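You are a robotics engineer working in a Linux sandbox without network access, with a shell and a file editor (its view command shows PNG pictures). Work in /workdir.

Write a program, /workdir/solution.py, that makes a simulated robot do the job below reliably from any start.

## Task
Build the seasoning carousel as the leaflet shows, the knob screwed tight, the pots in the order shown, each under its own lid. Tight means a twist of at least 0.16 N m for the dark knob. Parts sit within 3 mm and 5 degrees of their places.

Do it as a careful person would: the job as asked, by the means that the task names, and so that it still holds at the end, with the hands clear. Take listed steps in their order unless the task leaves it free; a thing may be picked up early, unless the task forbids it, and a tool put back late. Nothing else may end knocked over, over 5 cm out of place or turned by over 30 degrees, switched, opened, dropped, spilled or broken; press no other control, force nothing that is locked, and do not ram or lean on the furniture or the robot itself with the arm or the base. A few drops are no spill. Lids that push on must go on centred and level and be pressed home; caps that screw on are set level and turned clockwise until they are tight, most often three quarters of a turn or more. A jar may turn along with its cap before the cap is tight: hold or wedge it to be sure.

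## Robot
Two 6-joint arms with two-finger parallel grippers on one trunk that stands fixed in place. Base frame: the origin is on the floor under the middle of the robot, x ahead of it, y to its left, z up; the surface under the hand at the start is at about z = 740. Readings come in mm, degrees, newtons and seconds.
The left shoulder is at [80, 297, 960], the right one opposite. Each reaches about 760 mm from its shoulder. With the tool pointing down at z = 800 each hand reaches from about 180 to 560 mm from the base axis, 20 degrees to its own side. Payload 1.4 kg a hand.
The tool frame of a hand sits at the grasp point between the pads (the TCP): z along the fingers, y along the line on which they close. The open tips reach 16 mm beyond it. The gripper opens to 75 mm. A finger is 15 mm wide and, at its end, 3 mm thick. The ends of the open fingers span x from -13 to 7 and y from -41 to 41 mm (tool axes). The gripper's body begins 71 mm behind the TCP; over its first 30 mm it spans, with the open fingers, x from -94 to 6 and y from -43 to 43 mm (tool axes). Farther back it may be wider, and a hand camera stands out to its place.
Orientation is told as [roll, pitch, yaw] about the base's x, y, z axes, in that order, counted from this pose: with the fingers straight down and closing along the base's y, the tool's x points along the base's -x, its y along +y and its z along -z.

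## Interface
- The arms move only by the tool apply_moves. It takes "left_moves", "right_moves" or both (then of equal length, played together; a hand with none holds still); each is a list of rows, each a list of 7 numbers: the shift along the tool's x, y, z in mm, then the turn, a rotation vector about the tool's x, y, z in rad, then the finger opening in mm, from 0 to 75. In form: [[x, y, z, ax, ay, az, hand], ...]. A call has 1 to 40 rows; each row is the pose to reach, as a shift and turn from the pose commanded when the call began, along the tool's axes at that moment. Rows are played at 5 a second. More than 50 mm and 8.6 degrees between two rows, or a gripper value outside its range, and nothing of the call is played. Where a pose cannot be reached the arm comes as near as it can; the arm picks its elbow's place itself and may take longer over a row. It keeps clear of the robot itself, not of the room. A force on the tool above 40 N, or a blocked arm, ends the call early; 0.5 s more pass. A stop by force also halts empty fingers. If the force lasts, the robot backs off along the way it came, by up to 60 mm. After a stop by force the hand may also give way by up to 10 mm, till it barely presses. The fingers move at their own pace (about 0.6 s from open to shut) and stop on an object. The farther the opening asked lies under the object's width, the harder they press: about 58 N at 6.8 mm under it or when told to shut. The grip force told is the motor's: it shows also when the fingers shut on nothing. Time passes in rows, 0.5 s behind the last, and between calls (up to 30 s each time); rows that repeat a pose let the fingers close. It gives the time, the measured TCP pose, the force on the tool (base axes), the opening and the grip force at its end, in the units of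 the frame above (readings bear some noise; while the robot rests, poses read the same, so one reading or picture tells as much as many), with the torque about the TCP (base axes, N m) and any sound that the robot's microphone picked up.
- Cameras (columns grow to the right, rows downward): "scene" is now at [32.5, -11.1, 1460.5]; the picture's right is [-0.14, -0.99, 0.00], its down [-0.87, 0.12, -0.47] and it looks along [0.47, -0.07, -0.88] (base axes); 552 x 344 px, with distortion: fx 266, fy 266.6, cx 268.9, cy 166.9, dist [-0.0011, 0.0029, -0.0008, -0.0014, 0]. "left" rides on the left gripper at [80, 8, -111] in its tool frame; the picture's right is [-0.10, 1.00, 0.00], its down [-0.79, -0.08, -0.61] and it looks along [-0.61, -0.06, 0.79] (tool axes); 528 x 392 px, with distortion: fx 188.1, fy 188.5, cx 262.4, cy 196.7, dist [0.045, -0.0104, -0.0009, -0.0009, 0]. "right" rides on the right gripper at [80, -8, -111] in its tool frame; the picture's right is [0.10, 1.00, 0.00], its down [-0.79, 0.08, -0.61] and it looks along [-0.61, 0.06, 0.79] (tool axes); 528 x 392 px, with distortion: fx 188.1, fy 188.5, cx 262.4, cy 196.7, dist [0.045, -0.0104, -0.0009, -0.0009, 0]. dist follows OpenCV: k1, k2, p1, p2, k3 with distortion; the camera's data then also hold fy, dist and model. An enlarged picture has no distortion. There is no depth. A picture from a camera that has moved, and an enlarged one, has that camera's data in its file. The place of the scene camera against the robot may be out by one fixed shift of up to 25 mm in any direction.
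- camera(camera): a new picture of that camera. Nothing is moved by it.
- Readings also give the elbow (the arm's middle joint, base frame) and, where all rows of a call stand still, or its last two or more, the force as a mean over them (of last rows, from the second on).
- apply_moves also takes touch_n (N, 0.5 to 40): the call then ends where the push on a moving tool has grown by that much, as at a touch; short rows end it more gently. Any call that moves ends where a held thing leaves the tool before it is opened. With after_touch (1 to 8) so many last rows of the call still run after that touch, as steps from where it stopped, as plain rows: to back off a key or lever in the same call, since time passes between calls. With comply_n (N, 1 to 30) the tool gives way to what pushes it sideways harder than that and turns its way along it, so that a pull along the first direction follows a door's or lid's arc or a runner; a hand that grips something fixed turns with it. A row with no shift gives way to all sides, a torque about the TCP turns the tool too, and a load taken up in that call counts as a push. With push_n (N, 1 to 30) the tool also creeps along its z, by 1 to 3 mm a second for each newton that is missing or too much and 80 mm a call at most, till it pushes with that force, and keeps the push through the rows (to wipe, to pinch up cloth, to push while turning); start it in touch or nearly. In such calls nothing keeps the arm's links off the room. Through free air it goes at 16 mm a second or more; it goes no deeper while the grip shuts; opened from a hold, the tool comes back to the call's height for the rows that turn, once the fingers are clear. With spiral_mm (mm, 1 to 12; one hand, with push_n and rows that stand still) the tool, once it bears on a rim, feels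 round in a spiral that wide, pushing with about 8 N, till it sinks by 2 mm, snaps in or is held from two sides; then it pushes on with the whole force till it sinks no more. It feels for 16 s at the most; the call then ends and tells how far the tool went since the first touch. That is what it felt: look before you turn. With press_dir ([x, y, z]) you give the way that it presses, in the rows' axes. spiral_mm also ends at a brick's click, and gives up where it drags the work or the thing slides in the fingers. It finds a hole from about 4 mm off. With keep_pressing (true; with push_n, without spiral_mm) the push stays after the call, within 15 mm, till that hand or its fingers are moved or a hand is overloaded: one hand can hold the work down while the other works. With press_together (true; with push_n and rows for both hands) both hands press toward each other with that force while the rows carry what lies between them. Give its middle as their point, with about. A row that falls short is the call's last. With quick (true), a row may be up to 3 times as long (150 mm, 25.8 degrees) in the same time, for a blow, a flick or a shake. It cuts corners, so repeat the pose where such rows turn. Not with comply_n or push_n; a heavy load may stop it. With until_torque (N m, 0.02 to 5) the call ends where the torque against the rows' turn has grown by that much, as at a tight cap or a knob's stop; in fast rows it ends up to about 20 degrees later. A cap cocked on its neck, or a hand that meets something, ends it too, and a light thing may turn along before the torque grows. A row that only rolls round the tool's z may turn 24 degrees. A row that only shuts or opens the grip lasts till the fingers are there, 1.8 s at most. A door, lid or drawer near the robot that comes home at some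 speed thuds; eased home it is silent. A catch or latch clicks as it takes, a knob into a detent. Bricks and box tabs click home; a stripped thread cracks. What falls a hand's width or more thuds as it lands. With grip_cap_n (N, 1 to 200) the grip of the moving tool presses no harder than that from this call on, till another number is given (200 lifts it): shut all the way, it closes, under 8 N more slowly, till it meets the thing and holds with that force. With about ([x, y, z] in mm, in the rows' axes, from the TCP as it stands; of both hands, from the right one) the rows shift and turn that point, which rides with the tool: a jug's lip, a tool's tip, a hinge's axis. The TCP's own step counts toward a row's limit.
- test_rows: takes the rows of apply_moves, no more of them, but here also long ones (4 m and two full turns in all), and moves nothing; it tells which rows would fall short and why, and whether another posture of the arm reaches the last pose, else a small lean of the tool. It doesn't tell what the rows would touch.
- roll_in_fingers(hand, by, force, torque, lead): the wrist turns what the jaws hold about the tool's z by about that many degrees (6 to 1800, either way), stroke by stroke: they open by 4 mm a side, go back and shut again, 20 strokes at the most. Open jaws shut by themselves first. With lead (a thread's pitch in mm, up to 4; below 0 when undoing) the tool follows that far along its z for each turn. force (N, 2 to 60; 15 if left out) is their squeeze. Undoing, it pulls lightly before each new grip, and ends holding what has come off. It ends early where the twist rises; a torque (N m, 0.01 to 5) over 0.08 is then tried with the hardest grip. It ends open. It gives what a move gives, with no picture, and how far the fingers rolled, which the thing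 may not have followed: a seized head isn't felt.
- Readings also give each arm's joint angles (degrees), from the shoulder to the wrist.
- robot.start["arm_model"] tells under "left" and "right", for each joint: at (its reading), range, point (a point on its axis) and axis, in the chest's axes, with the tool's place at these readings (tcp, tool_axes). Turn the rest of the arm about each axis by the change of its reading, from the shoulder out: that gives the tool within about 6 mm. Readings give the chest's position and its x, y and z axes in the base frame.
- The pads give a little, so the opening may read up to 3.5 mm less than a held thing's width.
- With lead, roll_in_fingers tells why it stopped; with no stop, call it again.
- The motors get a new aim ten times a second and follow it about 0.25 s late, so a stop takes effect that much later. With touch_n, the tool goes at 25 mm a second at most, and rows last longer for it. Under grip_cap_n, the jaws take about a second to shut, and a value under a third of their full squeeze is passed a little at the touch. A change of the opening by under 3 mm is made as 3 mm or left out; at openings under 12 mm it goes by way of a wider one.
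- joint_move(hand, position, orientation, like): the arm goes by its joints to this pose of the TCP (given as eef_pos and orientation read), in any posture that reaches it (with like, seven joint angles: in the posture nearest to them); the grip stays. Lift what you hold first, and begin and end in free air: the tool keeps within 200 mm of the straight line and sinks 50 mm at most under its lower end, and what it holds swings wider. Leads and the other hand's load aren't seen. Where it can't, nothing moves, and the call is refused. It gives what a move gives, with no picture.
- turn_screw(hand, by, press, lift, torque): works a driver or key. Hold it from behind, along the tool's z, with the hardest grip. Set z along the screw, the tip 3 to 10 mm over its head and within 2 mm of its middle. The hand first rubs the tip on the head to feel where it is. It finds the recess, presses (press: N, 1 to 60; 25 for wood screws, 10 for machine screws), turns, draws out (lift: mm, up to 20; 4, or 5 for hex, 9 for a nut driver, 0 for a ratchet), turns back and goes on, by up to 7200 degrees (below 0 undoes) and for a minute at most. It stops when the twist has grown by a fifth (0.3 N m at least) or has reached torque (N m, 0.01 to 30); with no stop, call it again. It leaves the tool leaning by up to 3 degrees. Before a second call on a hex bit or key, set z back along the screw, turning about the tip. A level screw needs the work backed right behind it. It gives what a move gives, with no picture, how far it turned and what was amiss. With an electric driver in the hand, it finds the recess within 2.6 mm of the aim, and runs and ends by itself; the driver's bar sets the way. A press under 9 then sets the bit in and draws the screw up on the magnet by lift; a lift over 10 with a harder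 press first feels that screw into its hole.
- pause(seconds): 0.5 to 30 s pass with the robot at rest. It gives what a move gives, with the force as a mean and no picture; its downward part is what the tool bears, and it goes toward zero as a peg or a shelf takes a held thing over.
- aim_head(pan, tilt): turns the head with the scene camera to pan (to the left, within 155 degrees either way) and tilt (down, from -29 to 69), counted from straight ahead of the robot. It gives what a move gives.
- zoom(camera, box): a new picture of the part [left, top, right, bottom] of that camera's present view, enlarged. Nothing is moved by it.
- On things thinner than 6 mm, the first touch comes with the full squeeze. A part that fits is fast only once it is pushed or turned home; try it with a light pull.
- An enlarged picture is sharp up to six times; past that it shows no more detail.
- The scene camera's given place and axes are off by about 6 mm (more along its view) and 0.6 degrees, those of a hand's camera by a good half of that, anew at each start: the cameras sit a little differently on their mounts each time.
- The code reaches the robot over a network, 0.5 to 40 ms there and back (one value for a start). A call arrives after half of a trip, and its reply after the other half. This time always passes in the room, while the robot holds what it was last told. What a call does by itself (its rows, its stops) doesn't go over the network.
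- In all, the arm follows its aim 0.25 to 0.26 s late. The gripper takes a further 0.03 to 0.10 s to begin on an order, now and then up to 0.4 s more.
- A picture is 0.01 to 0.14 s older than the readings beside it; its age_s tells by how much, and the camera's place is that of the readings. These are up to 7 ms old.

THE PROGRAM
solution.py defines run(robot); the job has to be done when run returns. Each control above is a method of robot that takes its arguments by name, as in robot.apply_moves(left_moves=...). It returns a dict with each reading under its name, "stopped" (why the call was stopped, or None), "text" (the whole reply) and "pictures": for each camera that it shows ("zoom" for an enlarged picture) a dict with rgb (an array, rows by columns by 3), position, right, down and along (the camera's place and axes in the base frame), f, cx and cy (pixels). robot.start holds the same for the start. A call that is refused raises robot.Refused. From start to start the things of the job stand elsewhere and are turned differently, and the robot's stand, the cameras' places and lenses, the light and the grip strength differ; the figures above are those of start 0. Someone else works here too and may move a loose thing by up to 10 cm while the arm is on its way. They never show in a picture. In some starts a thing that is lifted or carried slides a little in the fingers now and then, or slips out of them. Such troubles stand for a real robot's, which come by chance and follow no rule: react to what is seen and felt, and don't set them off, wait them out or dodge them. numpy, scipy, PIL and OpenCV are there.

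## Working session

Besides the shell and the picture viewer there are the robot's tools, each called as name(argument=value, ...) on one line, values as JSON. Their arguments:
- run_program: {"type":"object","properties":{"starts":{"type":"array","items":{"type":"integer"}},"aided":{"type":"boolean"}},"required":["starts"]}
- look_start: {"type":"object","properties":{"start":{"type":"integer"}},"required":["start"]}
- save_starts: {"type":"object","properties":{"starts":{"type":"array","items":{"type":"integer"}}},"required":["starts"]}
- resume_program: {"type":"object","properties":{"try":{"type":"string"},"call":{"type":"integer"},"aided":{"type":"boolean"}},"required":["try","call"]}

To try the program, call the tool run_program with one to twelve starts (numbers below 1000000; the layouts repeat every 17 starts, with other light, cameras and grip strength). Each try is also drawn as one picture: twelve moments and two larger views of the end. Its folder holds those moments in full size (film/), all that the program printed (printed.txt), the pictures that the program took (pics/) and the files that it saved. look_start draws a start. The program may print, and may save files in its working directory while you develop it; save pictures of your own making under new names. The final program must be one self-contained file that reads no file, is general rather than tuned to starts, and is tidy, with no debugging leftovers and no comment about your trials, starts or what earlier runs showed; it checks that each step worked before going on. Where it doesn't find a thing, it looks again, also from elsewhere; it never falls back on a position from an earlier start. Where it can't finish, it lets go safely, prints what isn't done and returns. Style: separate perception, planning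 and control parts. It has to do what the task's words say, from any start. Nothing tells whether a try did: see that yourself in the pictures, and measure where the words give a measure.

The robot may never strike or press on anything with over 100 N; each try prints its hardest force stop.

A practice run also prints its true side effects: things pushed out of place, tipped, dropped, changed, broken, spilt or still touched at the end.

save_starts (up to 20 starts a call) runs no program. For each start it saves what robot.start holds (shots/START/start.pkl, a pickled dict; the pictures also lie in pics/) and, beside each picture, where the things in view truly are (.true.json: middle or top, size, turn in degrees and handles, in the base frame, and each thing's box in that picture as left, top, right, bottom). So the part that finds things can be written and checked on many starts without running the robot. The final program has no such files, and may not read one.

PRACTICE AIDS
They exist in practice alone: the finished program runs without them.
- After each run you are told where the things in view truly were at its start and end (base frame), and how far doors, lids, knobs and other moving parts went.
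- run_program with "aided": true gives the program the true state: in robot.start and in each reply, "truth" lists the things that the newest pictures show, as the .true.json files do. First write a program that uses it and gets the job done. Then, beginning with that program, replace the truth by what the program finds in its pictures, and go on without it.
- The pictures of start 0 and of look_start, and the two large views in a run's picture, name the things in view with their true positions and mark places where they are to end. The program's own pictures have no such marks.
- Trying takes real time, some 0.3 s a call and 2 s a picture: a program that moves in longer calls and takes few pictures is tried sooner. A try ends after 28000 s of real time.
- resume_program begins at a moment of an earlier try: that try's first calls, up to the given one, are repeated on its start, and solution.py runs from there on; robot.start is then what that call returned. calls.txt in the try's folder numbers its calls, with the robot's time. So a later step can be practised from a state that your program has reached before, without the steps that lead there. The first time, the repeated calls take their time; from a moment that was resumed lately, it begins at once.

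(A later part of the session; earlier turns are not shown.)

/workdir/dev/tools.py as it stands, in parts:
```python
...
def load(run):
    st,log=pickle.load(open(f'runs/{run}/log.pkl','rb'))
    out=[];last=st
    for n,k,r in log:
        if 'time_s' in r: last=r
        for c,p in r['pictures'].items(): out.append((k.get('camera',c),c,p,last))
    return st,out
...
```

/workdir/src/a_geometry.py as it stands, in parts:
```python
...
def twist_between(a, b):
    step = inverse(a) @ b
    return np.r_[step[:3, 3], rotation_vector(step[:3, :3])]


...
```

```bash
cd /workdir; python3 - <<'EOF'
import sys; sys.path.insert(0,'dev')
from tools import *
for run in ('007_start2','008_start2','008_start19'):
    am,out=pickle.load(open(f'dev/loc_{run}.pkl','rb'))
    for h,q,rd,tr,ag,cov,cl in out:
        if h=='left': print(run[-2:],np.round(q),'%.2f'%ag,twist_between(rd,tr)/np.r_[1,1,1,DEG,DEG,DEG],np.sqrt(np.diag(cov))[:3])
print(cl)
EOF
```

```text
t2 [-1. 51.  0. 76. 13. 89. -1.] 0.85 [ 8.19  1.15 11.16 -0.94  5.38  3.19] [0.26 0.25 0.47]
t2 [13. 55.  0. 69. 14. 90.  1.] 0.81 [10.74  3.74 11.82 -1.21  5.48  3.55] [0.08 0.14 0.13]
t2 [10. 56.  0. 33. 69. 87. 12.] 0.78 [30.33 15.45 24.75 -3.52  9.61  2.98] [0.38 0.32 0.39]
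t2 [34. 58.  0. 38. 59. 88.  1.] 0.79 [11.22 14.66  7.55 -1.76  5.25  3.32] [0.19 0.2  0.19]
t2 [ 4. 30.  0. 82. 52. 89.  3.] 0.76 [ 1.68  4.21  5.29 -1.88  4.75  3.21] [0.38 0.34 0.41]
t2 [48. 26.  0. 95. 48. 89. -9.] 0.83 [11.27 18.64  4.18 -1.08  5.41  3.19] [0.5  0.38 0.82]
t2 [18. 56.  0. 48. 68. 89. 19.] 0.79 [ 0.76 11.03  4.31 -3.24  4.18  3.66] [0.26 0.27 0.21]
t2 [  6.  23.   0. 100.  40.  91.  26.] 0.76 [-1.06  4.84  5.77 -3.58  3.28  3.53] [0.37 0.32 0.37]
t2 [ 39.  19.   0. 107.  41.  93. -15.] 0.82 [ 9.76 16.09  5.18 -0.28  5.31  3.57] [0.52 0.35 0.54]
t2 [ 14.  34.   0.  78.  54.  90. -29.] 0.76 [2.57 4.94 4.53 1.16 4.89 3.44] [0.4  0.41 0.35]
t2 [ -6.  -4.   0. 124.  38.  88.   2.] 0.75 [ 1.65  2.42  6.98 -1.62  4.76  3.32] [0.42 0.42 0.52]
t2 [ 23.  11.   0. 125.  11.  89.  11.] 0.78 [ 5.1  15.57  9.52 -2.54  4.72  3.28] [0.19 0.23 0.23]
t2 [ 10.  19.   0. 109.  38.  89.  -0.] 0.78 [ 0.58  6.    4.18 -1.67  4.6   3.39] [0.29 0.32 0.32]
t2 [ 46.  11.   0. 114.  29.  89.  -8.] 0.79 [14.44 18.46  6.54 -0.82  5.5   3.33] [0.39 0.31 0.63]
t2 [ 6. 41.  0. 68. 43. 86.  7.] 0.74 [ 4.19  4.77  9.66 -1.87  4.73  3.23] [0.38 0.35 0.41]
t2 [ -2.  -9.   0. 132.  39.  93.   3.] 0.77 [ 0.67  3.94  6.54 -1.52  4.61  3.7 ] [0.45 0.52 0.62]
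19 [10. 56.  0. 33. 69. 87. 12.] 0.22 [22.76 18.74 17.16 -5.17  9.63  2.25] [0.87 0.7  0.76]
19 [34. 58.  0. 38. 59. 88.  0.] 0.79 [12.79 14.4   2.69 -1.79  5.8   2.91] [0.2  0.2  0.19]
19 [ 4. 30.  0. 82. 52. 89.  3.] 0.76 [ 4.23  4.06  1.09 -2.01  5.29  2.88] [0.38 0.35 0.41]
19 [48. 25.  0. 95. 48. 89. -9.] 0.82 [12.88 18.93 -0.59 -1.06  6.    2.8 ] [0.55 0.4  0.89]
19 [18. 56.  0. 48. 69. 89. 19.] 0.55 [ 6.12 12.62  4.53 -2.45  3.41  3.2 ] [0.42 0.35 0.44]
19 [  6.  23.   0. 100.  40.  91.  26.] 0.75 [ 2.22  6.38  1.9  -3.82  4.05  3.35] [0.38 0.33 0.35]
19 [ 39.  18.   0. 107.  41.  93. -15.] 0.83 [11.31 15.74  1.2  -0.32  5.8   3.21] [0.52 0.35 0.55]
19 [ 14.  34.   0.  78.  53.  90. -29.] 0.72 [4.43 5.2  0.11 1.18 5.41 3.06] [0.43 0.43 0.36]
19 [ -6.  -5.   0. 125.  38.  88.   2.] 0.74 [ 3.97  3.15  2.21 -1.65  5.38  3.04] [0.44 0.43 0.54]
19 [ 23.  11.   0. 125.  10.  89.  11.] 0.76 [ 7.05 15.9   4.76 -2.6   5.28  2.94] [0.21 0.24 0.25]
19 [ 10.  18.   0. 109.  38.  89.   0.] 0.75 [ 2.64  6.38 -0.38 -1.71  5.2   3.02] [0.31 0.33 0.32]
19 [ 46.  11.   0. 114.  29.  89.  -8.] 0.77 [15.81 18.31  1.9  -0.84  6.08  2.91] [0.4  0.34 0.66]
19 [ 6. 41.  0. 68. 42. 86.  7.] 0.78 [ 6.31  4.31  4.27 -2.1   5.27  2.83] [0.37 0.33 0.4 ]
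19 [ -2. -10.   0. 132.  39.  93.   3.] 0.76 [ 3.04  4.72  1.93 -1.52  5.18  3.32] [0.49 0.56 0.67]
[[  -0.1    -0.79   -0.61   79.73]
 [   1.     -0.08   -0.06    7.06]
 [  -0.     -0.61    0.79 -110.9 ]
 [   0.      0.      0.      1.  ]]
```

```bash
cd /workdir; ls -la . src dev runs
```

```text
.:
total 56
drwxr-xr-x  8 agent agent 4096 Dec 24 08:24 .
drwxr-xr-x 22 root  root  4096 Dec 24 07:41 ..
drwxr-xr-x  2 agent agent 4096 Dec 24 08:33 dev
drwxr-xr-x  2 agent agent 4096 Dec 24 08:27 pics
-rw-r--r--  1 agent agent 1156 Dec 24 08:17 plot.py
-rw-r--r--  1 agent agent 1156 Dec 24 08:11 reach.py
drwxr-xr-x 13 agent agent 4096 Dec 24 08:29 runs
-rw-r--r--  1 agent agent  568 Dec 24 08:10 sheet.py
drwxr-xr-x 19 agent agent 4096 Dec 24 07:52 shots
-rw-r--r--  1 agent agent 5267 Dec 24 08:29 solution.py
drwxr-xr-x  2 agent agent 4096 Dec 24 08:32 src
drwxr-xr-x  3 agent agent 4096 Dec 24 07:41 start0

dev:
total 172
drwxr-xr-x 2 agent agent  4096 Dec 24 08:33 .
drwxr-xr-x 8 agent agent  4096 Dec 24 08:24 ..
-rw-r--r-- 1 agent agent  3765 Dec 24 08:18 base0.py
-rw-r--r-- 1 agent agent   176 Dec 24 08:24 cam007.npy
-rw-r--r-- 1 agent agent  2990 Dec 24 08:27 dims007.pkl
-rw-r--r-- 1 agent agent   604 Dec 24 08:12 e1.py
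-rw-r--r-- 1 agent agent   775 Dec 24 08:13 e2.py
-rw-r--r-- 1 agent agent  1493 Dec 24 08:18 e3.py
-rw-r--r-- 1 agent agent  1570 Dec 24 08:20 e4.py
-rw-r--r-- 1 agent agent  1502 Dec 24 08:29 e5.py
-rw-r--r-- 1 agent agent  7228 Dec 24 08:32 loc_007_start2.pkl
-rw-r--r-- 1 agent agent 26847 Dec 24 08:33 loc_008_start19.pkl
-rw-r--r-- 1 agent agent 26847 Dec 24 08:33 loc_008_start2.pkl
-rw-r--r-- 1 agent agent 23243 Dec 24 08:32 loc_009_start2.pkl
-rw-r--r-- 1 agent agent   638 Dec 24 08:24 m1.py
-rw-r--r-- 1 agent agent  1535 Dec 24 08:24 m2.py
-rw-r--r-- 1 agent agent  2207 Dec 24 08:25 m3.py
-rw-r--r-- 1 agent agent  2527 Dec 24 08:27 m4.py
-rw-r--r-- 1 agent agent  1235 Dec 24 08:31 m5.py
-rw-r--r-- 1 agent agent  1763 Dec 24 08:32 m6.py
-rw-r--r-- 1 agent agent  2916 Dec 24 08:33 m7.py
-rw-r--r-- 1 agent agent  1928 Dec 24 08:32 tools.py
-rw-r--r-- 1 agent agent  9477 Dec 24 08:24 vis0.py

runs:
total 52
drwxr-xr-x 13 agent agent 4096 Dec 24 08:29 .
drwxr-xr-x  8 agent agent 4096 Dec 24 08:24 ..
drwxr-xr-x  3 agent agent 4096 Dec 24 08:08 002_start2
drwxr-xr-x  4 agent agent 4096 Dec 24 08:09 003_start2
drwxr-xr-x  4 agent agent 4096 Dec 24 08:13 004_start2
drwxr-xr-x  4 agent agent 4096 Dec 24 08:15 005_start2
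drwxr-xr-x  4 agent agent 4096 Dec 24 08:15 005_start5
drwxr-xr-x  4 agent agent 4096 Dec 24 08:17 006_start2
drwxr-xr-x  4 agent agent 4096 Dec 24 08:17 006_start5
drwxr-xr-x  4 agent agent 4096 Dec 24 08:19 007_start2
drwxr-xr-x  4 agent agent 4096 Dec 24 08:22 008_start19
drwxr-xr-x  4 agent agent 4096 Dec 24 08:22 008_start2
drwxr-xr-x  4 agent agent 4096 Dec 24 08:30 009_start2

src:
total 32
drwxr-xr-x 2 agent agent  4096 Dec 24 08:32 .
drwxr-xr-x 8 agent agent  4096 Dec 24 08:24 ..
-rw-r--r-- 1 agent agent 10207 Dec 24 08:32 a_geometry.py
-rw-r--r-- 1 agent agent 11646 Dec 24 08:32 b_fit.py
```

```bash
cd /workdir; cat src/a_geometry.py
```

```text
"""Builds the seasoning carousel: bush, cage, balls, platter, knob, pots and lids.

The file has five parts: geometry, perception, planning, control and the job.
Lengths are in mm, angles in rad unless a name says otherwise; poses are 4x4 matrices.
"""
import itertools

import cv2
import numpy as np

# =====================================================================================
# Geometry: rigid motions and the shapes of the parts and of the hand
# =====================================================================================

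DEG = np.pi / 180
UP = np.array([0.0, 0.0, 1.0])
TOOL_DOWN = np.diag([-1.0, 1.0, -1.0])
HANDS = ("left", "right")


def rotation(vector):
    return cv2.Rodrigues(np.asarray(vector, float).reshape(3))[0]


def rotation_vector(matrix):
    skew = 0.5 * np.array([matrix[2, 1] - matrix[1, 2], matrix[0, 2] - matrix[2, 0],
                           matrix[1, 0] - matrix[0, 1]])
    sine, cosine = np.linalg.norm(skew), 0.5 * (np.trace(matrix) - 1)
    if cosine < -0.9:
        return cv2.Rodrigues(np.ascontiguousarray(matrix))[0].ravel()
    return skew * (np.arctan2(sine, cosine) / sine if sine > 1e-9 else 1.0)


def pose(position=(0, 0, 0), axes=None):
    result = np.eye(4)
    result[:3, 3] = position
    if axes is not None:
        u, _, vt = np.linalg.svd(axes)
        result[:3, :3] = u @ vt
    return result


def upright(position, yaw=0.0):
    return pose(position, rotation(UP * yaw))


def inverse(a):
    result = np.eye(4)
    result[:3, :3] = a[:3, :3].T
    result[:3, 3] = -a[:3, :3].T @ a[:3, 3]
    return result


def apply(a, points):
    return np.asarray(points, float) @ a[:3, :3].T + a[:3, 3]


def shifted(a, shift):
    """The pose moved by a shift along the room's axes."""
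    result = a.copy()
    result[:3, 3] += shift
    return result


def turned(a, vector, pivot):
    """The pose turned about a point by a rotation vector along the room's axes."""
    turn = rotation(vector)
    return pose(pivot + turn @ (a[:3, 3] - pivot), turn @ a[:3, :3])


def nudged(a, twist):
    """The pose changed by a small shift and turn along its own axes."""
    return a @ pose(twist[:3], rotation(twist[3:]))


def twist_between(a, b):
    step = inverse(a) @ b
    return np.r_[step[:3, 3], rotation_vector(step[:3, :3])]


def blend(a, b, share):
    return nudged(a, twist_between(a, b) * share)


def unit(vectors):
    return vectors / (np.linalg.norm(vectors, axis=-1, keepdims=True) + 1e-12)


def wrap(angle, period=2 * np.pi):
    return (angle + period / 2) % period - period / 2


def yaw_of(a):
    return np.arctan2(a[1, 0], a[0, 0])


def tilt_of(a):
    return np.arccos(np.clip(a[2, 2], -1, 1))


def ring(radius, count, first=0.0):
    angles = first + np.arange(count) * 2 * np.pi / count
    return radius * np.c_[np.cos(angles), np.sin(angles)]


def leaning(azimuth, lean):
    """Tool axes with level jaws and the fingers tipped from straight down toward an azimuth."""
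    return rotation(UP * azimuth) @ rotation([0, -lean, 0]) @ TOOL_DOWN


class Shape:
    """A turned part, with its origin in the middle of its foot.

    tubes (x, y, inner radius, outer radius, bottom, top) make up its volume; circles
    (x, y, radius, z) and walls (x, y, radius, bottom, top) are the edges that show.
    """

    def __init__(self, tubes, circles=(), walls=(), sphere=0.0, period=None):
        def centred(rows, width):
            return np.array([(0,) * (width - len(row)) + tuple(row) for row in rows],
                            float).reshape(-1, width)
        self.tubes, self.circles, self.walls = centred(tubes, 6), centred(circles, 4), centred(walls, 5)
        self.sphere, self.period = sphere, period
        self.radius = max(self.tubes[:, 3].max(), sphere)
        self.height = max(self.tubes[:, 5].max(), 2 * sphere)

    def hides(self, points, eye, slack=0.5):
        """Which points (in the part's frame) the part hides from an eye."""
        x, y, inner, outer, bottom, top = self.tubes.T[:, :, None]
        ray = eye - points
        rise = np.where(np.abs(ray[:, 2]) < 1e-6, 1e-6, ray[:, 2])
        a, b = (bottom + slack - points[:, 2]) / rise, (top - slack - points[:, 2]) / rise
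        enter, leave = np.clip(np.minimum(a, b), 0, 1), np.clip(np.maximum(a, b), 0, 1)
        px, py, dx, dy = points[:, 0] - x, points[:, 1] - y, ray[:, 0], ray[:, 1]
        nearest = np.clip(-(px * dx + py * dy) / (dx * dx + dy * dy + 1e-9), enter, leave)
        least, first, last = (np.hypot(px + dx * t, py + dy * t) for t in (nearest, enter, leave))
        hit = (leave > enter) & (least < outer - slack) & (np.maximum(first, last) > inner + slack * (inner > 0))
        return hit.any(axis=0)

    def outline(self, eye, step):
        """Points and directions of the edges that show from an eye, about a step apart."""
        points, directions = [], []
        if self.sphere:
            middle = UP * self.sphere
            distance = max(np.linalg.norm(eye - middle), 1.5 * self.sphere)
            toward = unit(eye - middle)
            side = unit(np.cross(toward, [0.3, 1.0, 0.1]))
            plane = np.array([side, np.cross(toward, side)])
            around = ring(1, int(np.clip(2 * np.pi * self.sphere / step, 14, 48)))
            sine = self.sphere / distance
            return (middle + self.sphere * (toward * sine + np.sqrt(1 - sine ** 2) * around @ plane),
                    around[:, ::-1] * [-1, 1] @ plane)
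        for x, y, radius, z in self.circles:
            around = ring(1, int(np.clip(2 * np.pi * radius / step, 8, 72)))
            points.append(np.c_[around * radius + (x, y), np.full(len(around), z)])
            directions.append(np.c_[-around[:, 1], around[:, 0], np.zeros(len(around))])
        for x, y, radius, bottom, top in self.walls:
            distance = np.hypot(eye[0] - x, eye[1] - y)
            if distance < 1.1 * radius:
                continue
            heights = np.linspace(bottom, top, int(np.clip((top - bottom) / step, 2, 20)) + 2)[1:-1]
            for side in (-1, 1):
                angle = np.arctan2(eye[1] - y, eye[0] - x) + side * np.arccos(radius / distance)
                foot = (x + radius * np.cos(angle), y + radius * np.sin(angle), 0)
                points.append(foot + heights[:, None] * UP)
                directions.append(np.tile(UP * side, (len(heights), 1)))
        points, directions = np.vstack(points), np.vstack(directions)
        shows = ~self.hides(points, eye)
        return points[shows], directions[shows]

    def distance(self, points):
        """How far points (in the part's frame) are outside the part; below zero inside it."""
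        if self.sphere:
            return np.linalg.norm(points - UP * self.sphere, axis=-1) - self.sphere
        result = np.inf
        for x, y, inner, outer, bottom, top in self.tubes:
            radius = np.hypot(points[..., 0] - x, points[..., 1] - y)
            across = np.maximum(radius - outer, inner - radius) if inner > 15 else radius - outer
            along = np.maximum(points[..., 2] - top, bottom - points[..., 2])
            outside = np.hypot(np.maximum(across, 0), np.maximum(along, 0))
            result = np.minimum(result, outside + np.minimum(np.maximum(across, along), 0))
        return result


HOLES = ring(58.0, 8)
POCKETS = ring(66.0, 4, np.pi / 4)
SHAPES = {
    "base": Shape(tubes=[(0, 85, 0, 12), (79, 85, 0, 16.3), (0, 6, 0, 69), (0, 4, 0, 85)],
                  circles=[(85, 0), (85, 16.3), (79, 16.3), (50, 12), (66, 12)],
                  walls=[(85, 0, 16), (6, 14, 68)]),
    "bush": Shape(tubes=[(0, 16, 0, 5), (6.3, 10, 0, 52)],
                  circles=[(16, 0), (16, 5), (8.8, 53), (6.3, 53)], walls=[(10, 5, 51)]),
    "cage": Shape(tubes=[(0, 75, 0, 7), (10.35, 16, 0, 23)],
                  circles=[(75, 0), (75, 7), (16, 23), (10.35, 23)] + [(x, y, 10.4, 5.6) for x, y in HOLES],
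                  walls=[(16, 7, 23)], period=np.pi / 4),
    "ball": Shape(tubes=[(0, 8.5, 3, 17)], sphere=10.0),
    "platter": Shape(tubes=[(0, 105, 0, 6), (102, 105, 0, 9), (10.4, 21, 0, 32)]
                     + [(x, y, 23.5, 27, 0, 13) for x, y in POCKETS],
                     circles=[(105, 0), (105, 9), (102, 9), (21, 32), (10.4, 32), (21, 6)]
                     + [(x, y, r, z) for x, y in POCKETS for r, z in ((23.5, 12), (27, 6))],
                     walls=[(21, 6, 32)], period=np.pi / 2),
    "knob": Shape(tubes=[(0, 14.5, 0, 30), (0, 10, 0, 34)],
                  circles=[(14.5, 0), (14.5, 30), (9, 34)], walls=[(14.5, 0, 30)]),
    "pot": Shape(tubes=[(0, 22.4, 0, 4), (20.1, 22.4, 0, 42)],
                 circles=[(22.4, 0), (22.4, 42), (20.1, 42)], walls=[(22.4, 0, 42)]),
    "lid": Shape(tubes=[(0, 19, 0, 6), (0, 24, 6, 9), (0, 15, 6, 11), (0, 7.4, 0, 27.5)],
                 circles=[(24, 6.3), (24, 8.6), (6.4, 27.7)], walls=[(7.4, 14, 26)]),
}

CAMERA_SIDE = {"left": 8.0, "right": -8.0}
# One finger, as (x, distance from its pad, z) along the tool's axes.
FINGER = np.array([(6, 0, 16), (6, 3, 16), (-5, 0, 16), (-5, 3, 16), (6, 8, -7), (-26, 0, -7), (-26, 7, -7),
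                   (-50, 0, -32), (-50, 15, -32), (6, 26, -50), (6, 0, -62), (6, 27, -62), (-50, 0, -62),
                   (-50, 27, -62)], float)
FINGER_HEEL = np.array([(x, y, z) for x, z in ((-50, -32), (-94, -53), (-94, -62), (-50, -62))
                        for y in (0, 27)], float)


def box_corners(xs, ys, zs):
    return np.array(list(itertools.product(xs, ys, zs)), float)


def hand_pieces(hand, opening):
    """Convex pieces of the hand, each as its corners along the tool's axes; the camera comes last."""
    pieces = [piece * [1, side, 1] + [0, side * opening / 2, 0]
              for side in (-1, 1) for piece in (FINGER, FINGER_HEEL)]
    pieces.append(box_corners((-94, 6), (-46, 46), (-60, -85)))
    pieces.append(np.array([(x - 44, y, z) for x, y in ring(33, 8) for z in (-85, -170)]))
    side = CAMERA_SIDE[hand]
    pieces.append(box_corners((-15, 78), (side - 8, side + 8), (-114, -124)))
    pieces.append(np.array([(x, side + y, z) for x, z in ((87, -102), (103, -119), (89, -133), (73, -117))
                            for y in (-17, 17)], float))
    return pieces
```

```bash
cd /workdir; cat src/b_fit.py; cat dev/tools.py; cat dev/base0.py
```

```text
# =====================================================================================
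# Perception: pictures, edge fitting, finding the parts and reading the leaflet
# =====================================================================================

class Body:
    """Something with a pose, given against a parent or the room, and how loosely that is known."""

    def __init__(self, local, parent=None, name="", kind=None, colour=None):
        self.local, self.parent, self.name, self.kind, self.colour = local, parent, name, kind, colour
        self.shape = SHAPES.get(kind)

    @property
    def pose(self):
        return self.local if self.parent is None else self.parent.pose @ self.local

    @property
    def position(self):
        return self.pose[:3, 3]

    def lineage(self):
        return [self] + (self.parent.lineage() if self.parent else [])

    def attach(self, parent):
        self.local = self.pose if parent is None else inverse(parent.pose) @ self.pose
        self.parent = parent


class View:
    """A picture, the body of the camera that took it, and the pixels that the robot covers."""

    def __init__(self, picture, camera):
        self.camera = camera
        self.image = picture["rgb"].astype(np.float32)
        self.height, self.width = self.image.shape[:2]
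        self.focal = np.array([picture["f"], picture.get("fy", picture["f"])], float)
        self.centre = np.array([picture["cx"], picture["cy"]], float)
        self.distortion = picture.get("dist")
        self.covered = np.zeros((self.height, self.width), np.uint8)
        self._edges = None

    def project(self, points):
        """Pixels of points given along the camera's axes."""
        xy = points[..., :2] / np.maximum(points[..., 2:], 5.0)
        if self.distortion is not None:
            k1, k2, p1, p2 = self.distortion[:4]
            x, y = np.clip(xy[..., 0], -4, 4), np.clip(xy[..., 1], -4, 4)
            r2 = np.minimum(x * x + y * y, 4.0)
            gain = 1 + k1 * r2 + k2 * r2 * r2
            xy = np.stack([x * gain + 2 * p1 * x * y + p2 * (r2 + 2 * x * x),
                           y * gain + p1 * (r2 + 2 * y * y) + 2 * p2 * x * y], axis=-1)
        return xy * self.focal + self.centre

    def pixels(self, points):
        """Pixels of points given in the room."""
        return self.project(apply(inverse(self.camera.pose), points))

    def mm_per_pixel(self, point):
        return max(apply(inverse(self.camera.pose), point)[2], 20.0) / self.focal[0]

    def shows(self, pixels, margin=4):
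        inside = ((pixels >= margin) & (pixels < (self.width - 1 - margin, self.height - 1 - margin))).all(axis=-1)
        column, row = np.moveaxis(np.where(inside[..., None], pixels + 0.5, 0).astype(int), -1, 0)
        return inside & (self.covered[row, column] == 0)

    def cover(self, corners, margin):
        """Marks the pixels of a convex piece of the robot, grown by a margin in mm."""
        local = apply(inverse(self.camera.pose), corners)
        if local[:, 2].max() < 10:
            return
        hull = cv2.convexHull(np.clip(self.project(local), -4000, 4000).astype(np.int32))
        grow = margin * self.focal[0] / max(np.median(local[:, 2]), 60.0)
        cv2.fillConvexPoly(self.covered, hull, 1)
        cv2.polylines(self.covered, [hull], True, 1, int(2 * grow) + 3)

    def sample(self, image, pixels):
        flat = pixels.reshape(-1, pixels.shape[-2], 2).astype(np.float32)
        values = [cv2.remap(image, flat[k:k + 30000], None, cv2.INTER_LINEAR, borderMode=cv2.BORDER_REPLICATE)
                  for k in range(0, len(flat), 30000)]
        return np.concatenate(values).reshape(pixels.shape[:-1] + image.shape[2:])

    def match_edges(self, pixels, normals, reach):
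        """Offset along each normal to the likeliest edge within reach, and that edge's contrast."""
        across = np.arange(-reach - 2, reach + 3)[None, :, None] * normals[:, None, :]
        tangents = normals[:, ::-1] * [-1, 1]
        profile = np.mean([self.sample(self.image, (pixels + k * tangents)[:, None, :] + across)
                           for k in (-2, -1, 0, 1, 2)], axis=0)
        slope = np.linalg.norm(profile[:, 2:] - profile[:, :-2], axis=2)
        contrast = slope[:, 1:-1] / (profile[:, 2:-2].mean(axis=2) + 15)
        peak = (slope[:, 1:-1] >= slope[:, :-2]) & (slope[:, 1:-1] > slope[:, 2:])
        offsets = np.arange(-reach, reach + 1)
        best = (np.minimum(contrast, 0.5) * peak * np.exp(-(offsets / reach) ** 2)).argmax(axis=1)
        index = np.arange(len(pixels))
        before, at, after = (slope[index, best + k] for k in range(3))
        fine = np.clip(0.5 * (before - after) / (before - 2 * at + after - 1e-6), -0.5, 0.5)
        return offsets[best] + fine, contrast[index, best] * peak[index, best]

    def edge_field(self):
        """Per pixel: how edge-like it is, and its edge's normal as a doubled angle."""
        if self._edges is None:
            smooth = np.log(cv2.GaussianBlur(self.image, (0, 0), 1.1) + 12)
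            gx, gy = cv2.Sobel(smooth, -1, 1, 0) / 8, cv2.Sobel(smooth, -1, 0, 1) / 8
            xx, yy, xy = (gx * gx).sum(axis=2), (gy * gy).sum(axis=2), (gx * gy).sum(axis=2)
            power = xx + yy
            gain = 1 / (power + 0.035 ** 2)
            field = np.dstack([(xx - yy) * gain, 2 * xy * gain]) * (self.covered == 0)[..., None]
            self._edges = cv2.GaussianBlur(field.astype(np.float32), (0, 0), 0.8)
        return self._edges


def visible_outline(view, body, others, spacing=5.0):
    """Points and directions (in the room) of a body's edges that the view should show."""
    place, eye = body.pose, view.camera.position
    middle = apply(place, UP * body.shape.height / 2)
    scale = view.mm_per_pixel(middle)
    reach = 1.6 * max(body.shape.radius, body.shape.height) / scale
    pixel = view.pixels(middle)
    if (pixel < -reach).any() or (pixel > np.array([view.width, view.height]) + reach).any():
        return np.zeros((0, 3)), np.zeros((0, 3))
    points, directions = body.shape.outline(apply(inverse(place), eye), spacing * scale)
    points, directions = apply(place, points), directions @ place[:3, :3].T
    keep = view.shows(view.pixels(points)) & ((points - eye) @ view.camera.pose[:3, 2] > 20)
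    sight = unit(middle - eye)
    for other in others:
        if other is body or not keep.any():
            continue
        offset = other.position - eye
        along = offset @ sight
        room = body.shape.radius + other.shape.radius + body.shape.height / 2 + other.shape.height
        if along < np.linalg.norm(middle - eye) + room and np.linalg.norm(offset - along * sight) < room:
            back = inverse(other.pose)
            keep &= ~other.shape.hides(apply(back, points), apply(back, eye))
    return points[keep], directions[keep]


class Fit:
    """Adjusts the poses of loose bodies till the edges of shapes lie on those in the pictures.

    loose maps each adjustable body to the spread of its pose: six standard deviations
    along its own axes, or a covariance. A body carries its children along.
    """

    def __init__(self, views, bodies, loose, occluders=None, reaches=(6, 4, 3, 2, 2)):
        self.loose = list(loose)
        self.roots = [np.diag(s) if np.ndim(s) == 1 else np.linalg.cholesky(s + 1e-12 * np.eye(6))
                      for s in (np.asarray(loose[body], float) for body in self.loose)]
        self.start = [body.local.copy() for body in self.loose]
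        self.state = np.zeros(6 * len(self.loose))
        self.covariance = np.eye(len(self.state))
        self.support, self.samples = {}, {}
        for reach in reaches:
            self._step(views, bodies, bodies if occluders is None else occluders, reach)

    def _rows(self, view, body, occluders, reach):
        points, directions = visible_outline(view, body, occluders)
        if len(points) < 4:
            return None
        pixels = view.pixels(points)
        normals = unit(view.pixels(points + 0.1 * directions) - pixels)[:, ::-1] * [1, -1]
        offsets, contrast = view.match_edges(pixels, normals, reach)
        pull = np.stack([((view.pixels(points + 0.1 * axis) - pixels) * normals).sum(axis=1) / 0.1
                         for axis in np.eye(3)], axis=1)
        jacobian = np.zeros((len(points), len(self.state)))
        for k, mover in enumerate(self.loose):
            sign = (mover in body.lineage()) - (mover in view.camera.lineage())
            if sign:
                place = mover.pose
                twist = np.c_[pull @ place[:3, :3], np.cross(points - place[:3, 3], pull) @ place[:3, :3]]
                jacobian[:, 6 * k:6 * k + 6] = sign * twist @ self.roots[k]
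        noise = np.hypot(0.9, 0.4 * np.linalg.norm(pull, axis=1))
        return jacobian, offsets, np.clip((contrast - 0.05) / 0.12, 0, 1), noise

    def _step(self, views, bodies, occluders, reach):
        found = [(body, rows) for view in views for body in bodies
                 for rows in [self._rows(view, body, occluders, reach)] if rows]
        self.support, self.samples = {}, {}
        if not found:
            return
        jacobian, offsets, trust, noise = (np.concatenate(column) for column in zip(*(rows for _, rows in found)))
        change, weights = np.zeros(len(self.state)), trust / noise ** 2
        for _ in range(4):
            information = jacobian.T @ (jacobian * weights[:, None]) + np.eye(len(self.state))
            change = np.linalg.solve(information, jacobian.T @ (weights * offsets) - self.state)
            misfit = offsets - jacobian @ change
            weights = trust / noise ** 2 / (1 + (misfit / (0.25 * reach + 0.3 * noise)) ** 2) ** 2
        self.state += change
        self.covariance = np.linalg.inv(information)
        for k, body in enumerate(self.loose):
            body.local = nudged(self.start[k], self.roots[k] @ self.state[6 * k:6 * k + 6])
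        agrees = (np.abs(misfit) < noise) * trust
        at = 0
        for body, rows in found:
            count = len(rows[1])
            self.samples[body] = self.samples.get(body, 0) + count
            self.support[body] = self.support.get(body, 0) + agrees[at:at + count].sum()
            at += count

    def agreement(self, *bodies):
        """The share of the bodies' edge points (all, if none is named) that lie on edges."""
        bodies = bodies or list(self.samples)
        total = sum(self.samples.get(body, 0) for body in bodies)
        return sum(self.support.get(body, 0) for body in bodies) / max(total, 12)

    def spread(self, body):
        """The covariance of a loose body's pose along its own axes."""
        k = self.loose.index(body)
        return self.roots[k] @ self.covariance[6 * k:6 * k + 6, 6 * k:6 * k + 6] @ self.roots[k].T

    def undo(self):
        for body, start in zip(self.loose, self.start):
            body.local = start


def edge_scores(view, points, directions, motions):
    """How well edge points fit the picture after each of some rigid motions (n x 4 x 4, in the room)."""
    seen = inverse(view.camera.pose) @ motions
    moved = np.einsum("nij,kj->nki", seen[:, :3, :3], points) + seen[:, None, :3, 3]
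    pixels = view.project(moved)
    tangents = unit(view.project(moved + 0.1 * np.einsum("nij,kj->nki", seen[:, :3, :3], directions)) - pixels)
    field = view.sample(view.edge_field(), pixels)
    tx, ty = tangents[..., 0], tangents[..., 1]
    along = field[..., 0] * (ty * ty - tx * tx) - field[..., 1] * 2 * tx * ty
    shows = view.shows(pixels, 1)
    return (np.maximum(along, -0.1) * shows).sum(axis=1) / np.maximum(shows.sum(axis=1), 0.6 * len(points))
import pickle,json,sys,time,glob,os
exec(''.join(open(f).read() for f in sorted(glob.glob('/workdir/src/*.py'))))
np.set_printoptions(precision=2,suppress=True,linewidth=200)
def cam_pose(p): return pose(p['position'],np.c_[p['right'],p['down'],p['along']])
def read_pose(r,h):
    a,b,c=np.radians(r[h+'_orientation'])
    return pose(r[h+'_eef_pos'],rotation([0,0,c])@rotation([0,b,0])@rotation([a,0,0])@TOOL_DOWN)
def load(run):
    st,log=pickle.load(open(f'runs/{run}/log.pkl','rb'))
    out=[];last=st
    for n,k,r in log:
        if 'time_s' in r: last=r
        for c,p in r['pictures'].items(): out.append((k.get('camera',c),c,p,last))
    return st,out
def draw(v,bodies,scale=1.5,gamma=0.6,spacing=2.5):
    im=(255*(v.image/255.)**gamma).astype(np.uint8)[...,::-1].copy()
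    im[v.covered>0,0]=np.minimum(im[v.covered>0,0].astype(int)+50,255)
    im=cv2.resize(im,None,fx=scale,fy=scale,interpolation=cv2.INTER_CUBIC)
    for b in bodies:
        P,_=visible_outline(v,b,bodies,spacing)
        for x,y in v.pixels(P): cv2.circle(im,(int(((x+.5)*scale-.5)*16),int(((y+.5)*scale-.5)*16)),11,(255,0,255),-1,cv2.LINE_AA,4)
    return im
def mosaic(ims,cols,out):
    h=max(i.shape[0] for i in ims);w=max(i.shape[1] for i in ims)
    ims=[np.pad(i,((0,h-i.shape[0]),(0,w-i.shape[1]),(0,0))) for i in ims]
    while len(ims)%cols: ims.append(np.zeros_like(ims[0]))
    cv2.imwrite(out,np.vstack([np.hstack(ims[i:i+cols]) for i in range(0,len(ims),cols)]))
OB2=[('bush',391.8,19.8,0),('cage',686.5,155.3,18.1),('platter',740.4,-167,-89.3),('base',555.1,-50,0),('knob',683.7,290.8,0)]+[('ball',x,y,0) for x,y in((352,83),(358,231),(457,107),(548,117),(401,229),(449,415),(481,348),(614,295))]+[('pot',x,y,0) for x,y in((600,-344),(698,-484),(340,-307),(560,-213))]+[('lid',x,y,0) for x,y in((425,-205),(546,-542),(492,-333),(447,-475))]
def map2(): return [Body(upright((x,y,740),a*DEG),kind=k,name=k) for k,x,y,a in OB2]
import numpy as np, pickle, cv2
from scipy.spatial.transform import Rotation as Rot
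np.set_printoptions(precision=1,suppress=True,linewidth=200)
R0=np.diag([-1.,1,-1])
def rv(v): return Rot.from_rotvec(v).as_matrix()
def lg(R): return Rot.from_matrix(R).as_rotvec()
def rpy(o): return Rot.from_euler('xyz',o,degrees=True).as_matrix()@R0
def to_rpy(R): return Rot.from_matrix(R@R0).as_euler('xyz',degrees=True)
def leanR(az,lean,roll=0): return rv([0,0,np.radians(az)])@rv([0,-np.radians(lean),0])@R0@rv([0,0,np.radians(roll)])
class Kin:
    def __init__(s,m,chest):
        ix=[0,1,3,4,5,6]
        s.at=np.radians(np.array(m['at'])[ix]); s.rng=np.radians(np.array(m['range'])[ix])
        s.pt=np.array(m['point'])[ix]+chest; s.ax=np.array(m['axis'])[ix]; s.ax/=np.linalg.norm(s.ax,axis=1)[:,None]
        s.p=np.array(m['tcp'])+chest; s.R=Rot.from_matrix(np.array(m['tool_axes']).T).as_matrix()
    def fk(s,q,jac=False):
        R=np.eye(3);t=np.zeros(3);A=[];P=[]
        for i in range(6):
            A.append(R@s.ax[i]);P.append(R@s.pt[i]+t)
            r=rv(s.ax[i]*(q[i]-s.at[i]))
            t=t+R@(s.pt[i]-r@s.pt[i]);R=R@r
        p=R@s.p+t
        if not jac: return p,R@s.R
        A=np.array(A);P=np.array(P)
        return p,R@s.R,np.vstack([np.cross(A,p-P).T,A.T]),P
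    def ik(s,p,R,q):
        q=q.copy()
        for it in range(60):
            a,B,J,_=s.fk(q,True)
            e=np.r_[p-a,200*lg(R@B.T)];J=J.copy();J[3:]*=200
            if np.linalg.norm(e)<0.05: break
            dq=np.linalg.solve(J.T@J+25*np.eye(6),J.T@e)
            dq*=min(1,0.3/np.abs(dq).max())
            q=np.clip(q+dq,s.rng[:,0],s.rng[:,1]); q[2]=max(q[2],np.radians(16))
        return q,np.linalg.norm(e)
class Bot:
    def __init__(s,robot):
        s.r=robot;s.last=robot.start;s.log=[];s.open={'left':75,'right':75}
        s.cmd={h:s.pose(h) for h in('left','right')}
    def pose(s,h): return np.array(s.last[h+'_eef_pos']),rpy(s.last[h+'_orientation'])
    def call(s,name,**k):
        r=getattr(s.r,name)(**k)
        if 'time_s' in r: s.last=r
        s.log.append((name,k,r))
        return r
    def rel(s,h,dp,dR=np.eye(3),opening=None,step=40,hold=0,**k):
        p,R=s.cmd[h]
        if opening is not None: s.open[h]=opening
        d=R.T@np.array(dp,float);w=R.T@lg(dR)
        n=int(max(1,np.ceil(np.linalg.norm(d)/step),np.ceil(np.degrees(np.linalg.norm(w))/7)))
        rows=[[*(d*(i+1)/n),*(w*(i+1)/n),s.open[h]] for i in range(n)]
        rows=[[float(x) for x in r] for r in rows+[rows[-1]]*hold]
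        r=s.call('apply_moves',**{h+'_moves':rows},**k)
        s.cmd[h]=(p+dp,rv(lg(dR@R)))
        return r
    def to(s,h,p,R,**k):
        a,B=s.cmd[h]
        return s.rel(h,np.array(p,float)-a,R@B.T,**k)
    def show(s,h,tag=''):
        p,R=s.pose(h);a,B=s.cmd[h];r=s.last
        print(tag,h,'t',r['time_s'],'p',p,'err',p-a,np.degrees(lg(R@B.T)),'q',r[h+'_joint angles'],'F',r[h+'_force'],'w',r[h+'_grip_width'],r['stopped'],list(r['pictures']))
    def save(s,name='log.pkl'): pickle.dump((s.r.start,s.log),open(name,'wb'))
def proj(c,P):
    d=np.atleast_2d(np.array(P,float))-c['position'];z=d@c['along']
    x=d@c['right']/z;y=d@c['down']/z
    if 'dist' in c:
        k1,k2,p1,p2,k3=c['dist'];r=x*x+y*y;g=1+k1*r+k2*r*r
        x,y=x*g+2*p1*x*y+p2*(r+2*x*x),y*g+p1*(r+2*y*y)+2*p2*x*y
    return np.c_[c['cx']+c['f']*x,c['cy']+c.get('fy',c['f'])*y]
def zoom_at(b,cam,c,P,times):
    u,v=proj(c,P)[0];H,W=c['rgb'].shape[:2];w,h=W/times/2,H/times/2
    u=np.clip(u,w,W-w);v=np.clip(v,h,H-h)
    return b.call('zoom',camera=cam,box=[float(u-w),float(v-h),float(u+w),float(v+h)])
def jm(b,h,p,R):
    r=b.call('joint_move',hand=h,position=[float(x) for x in p],orientation=to_rpy(R).tolist()); b.cmd[h]=(np.array(p,float),R); return r
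```

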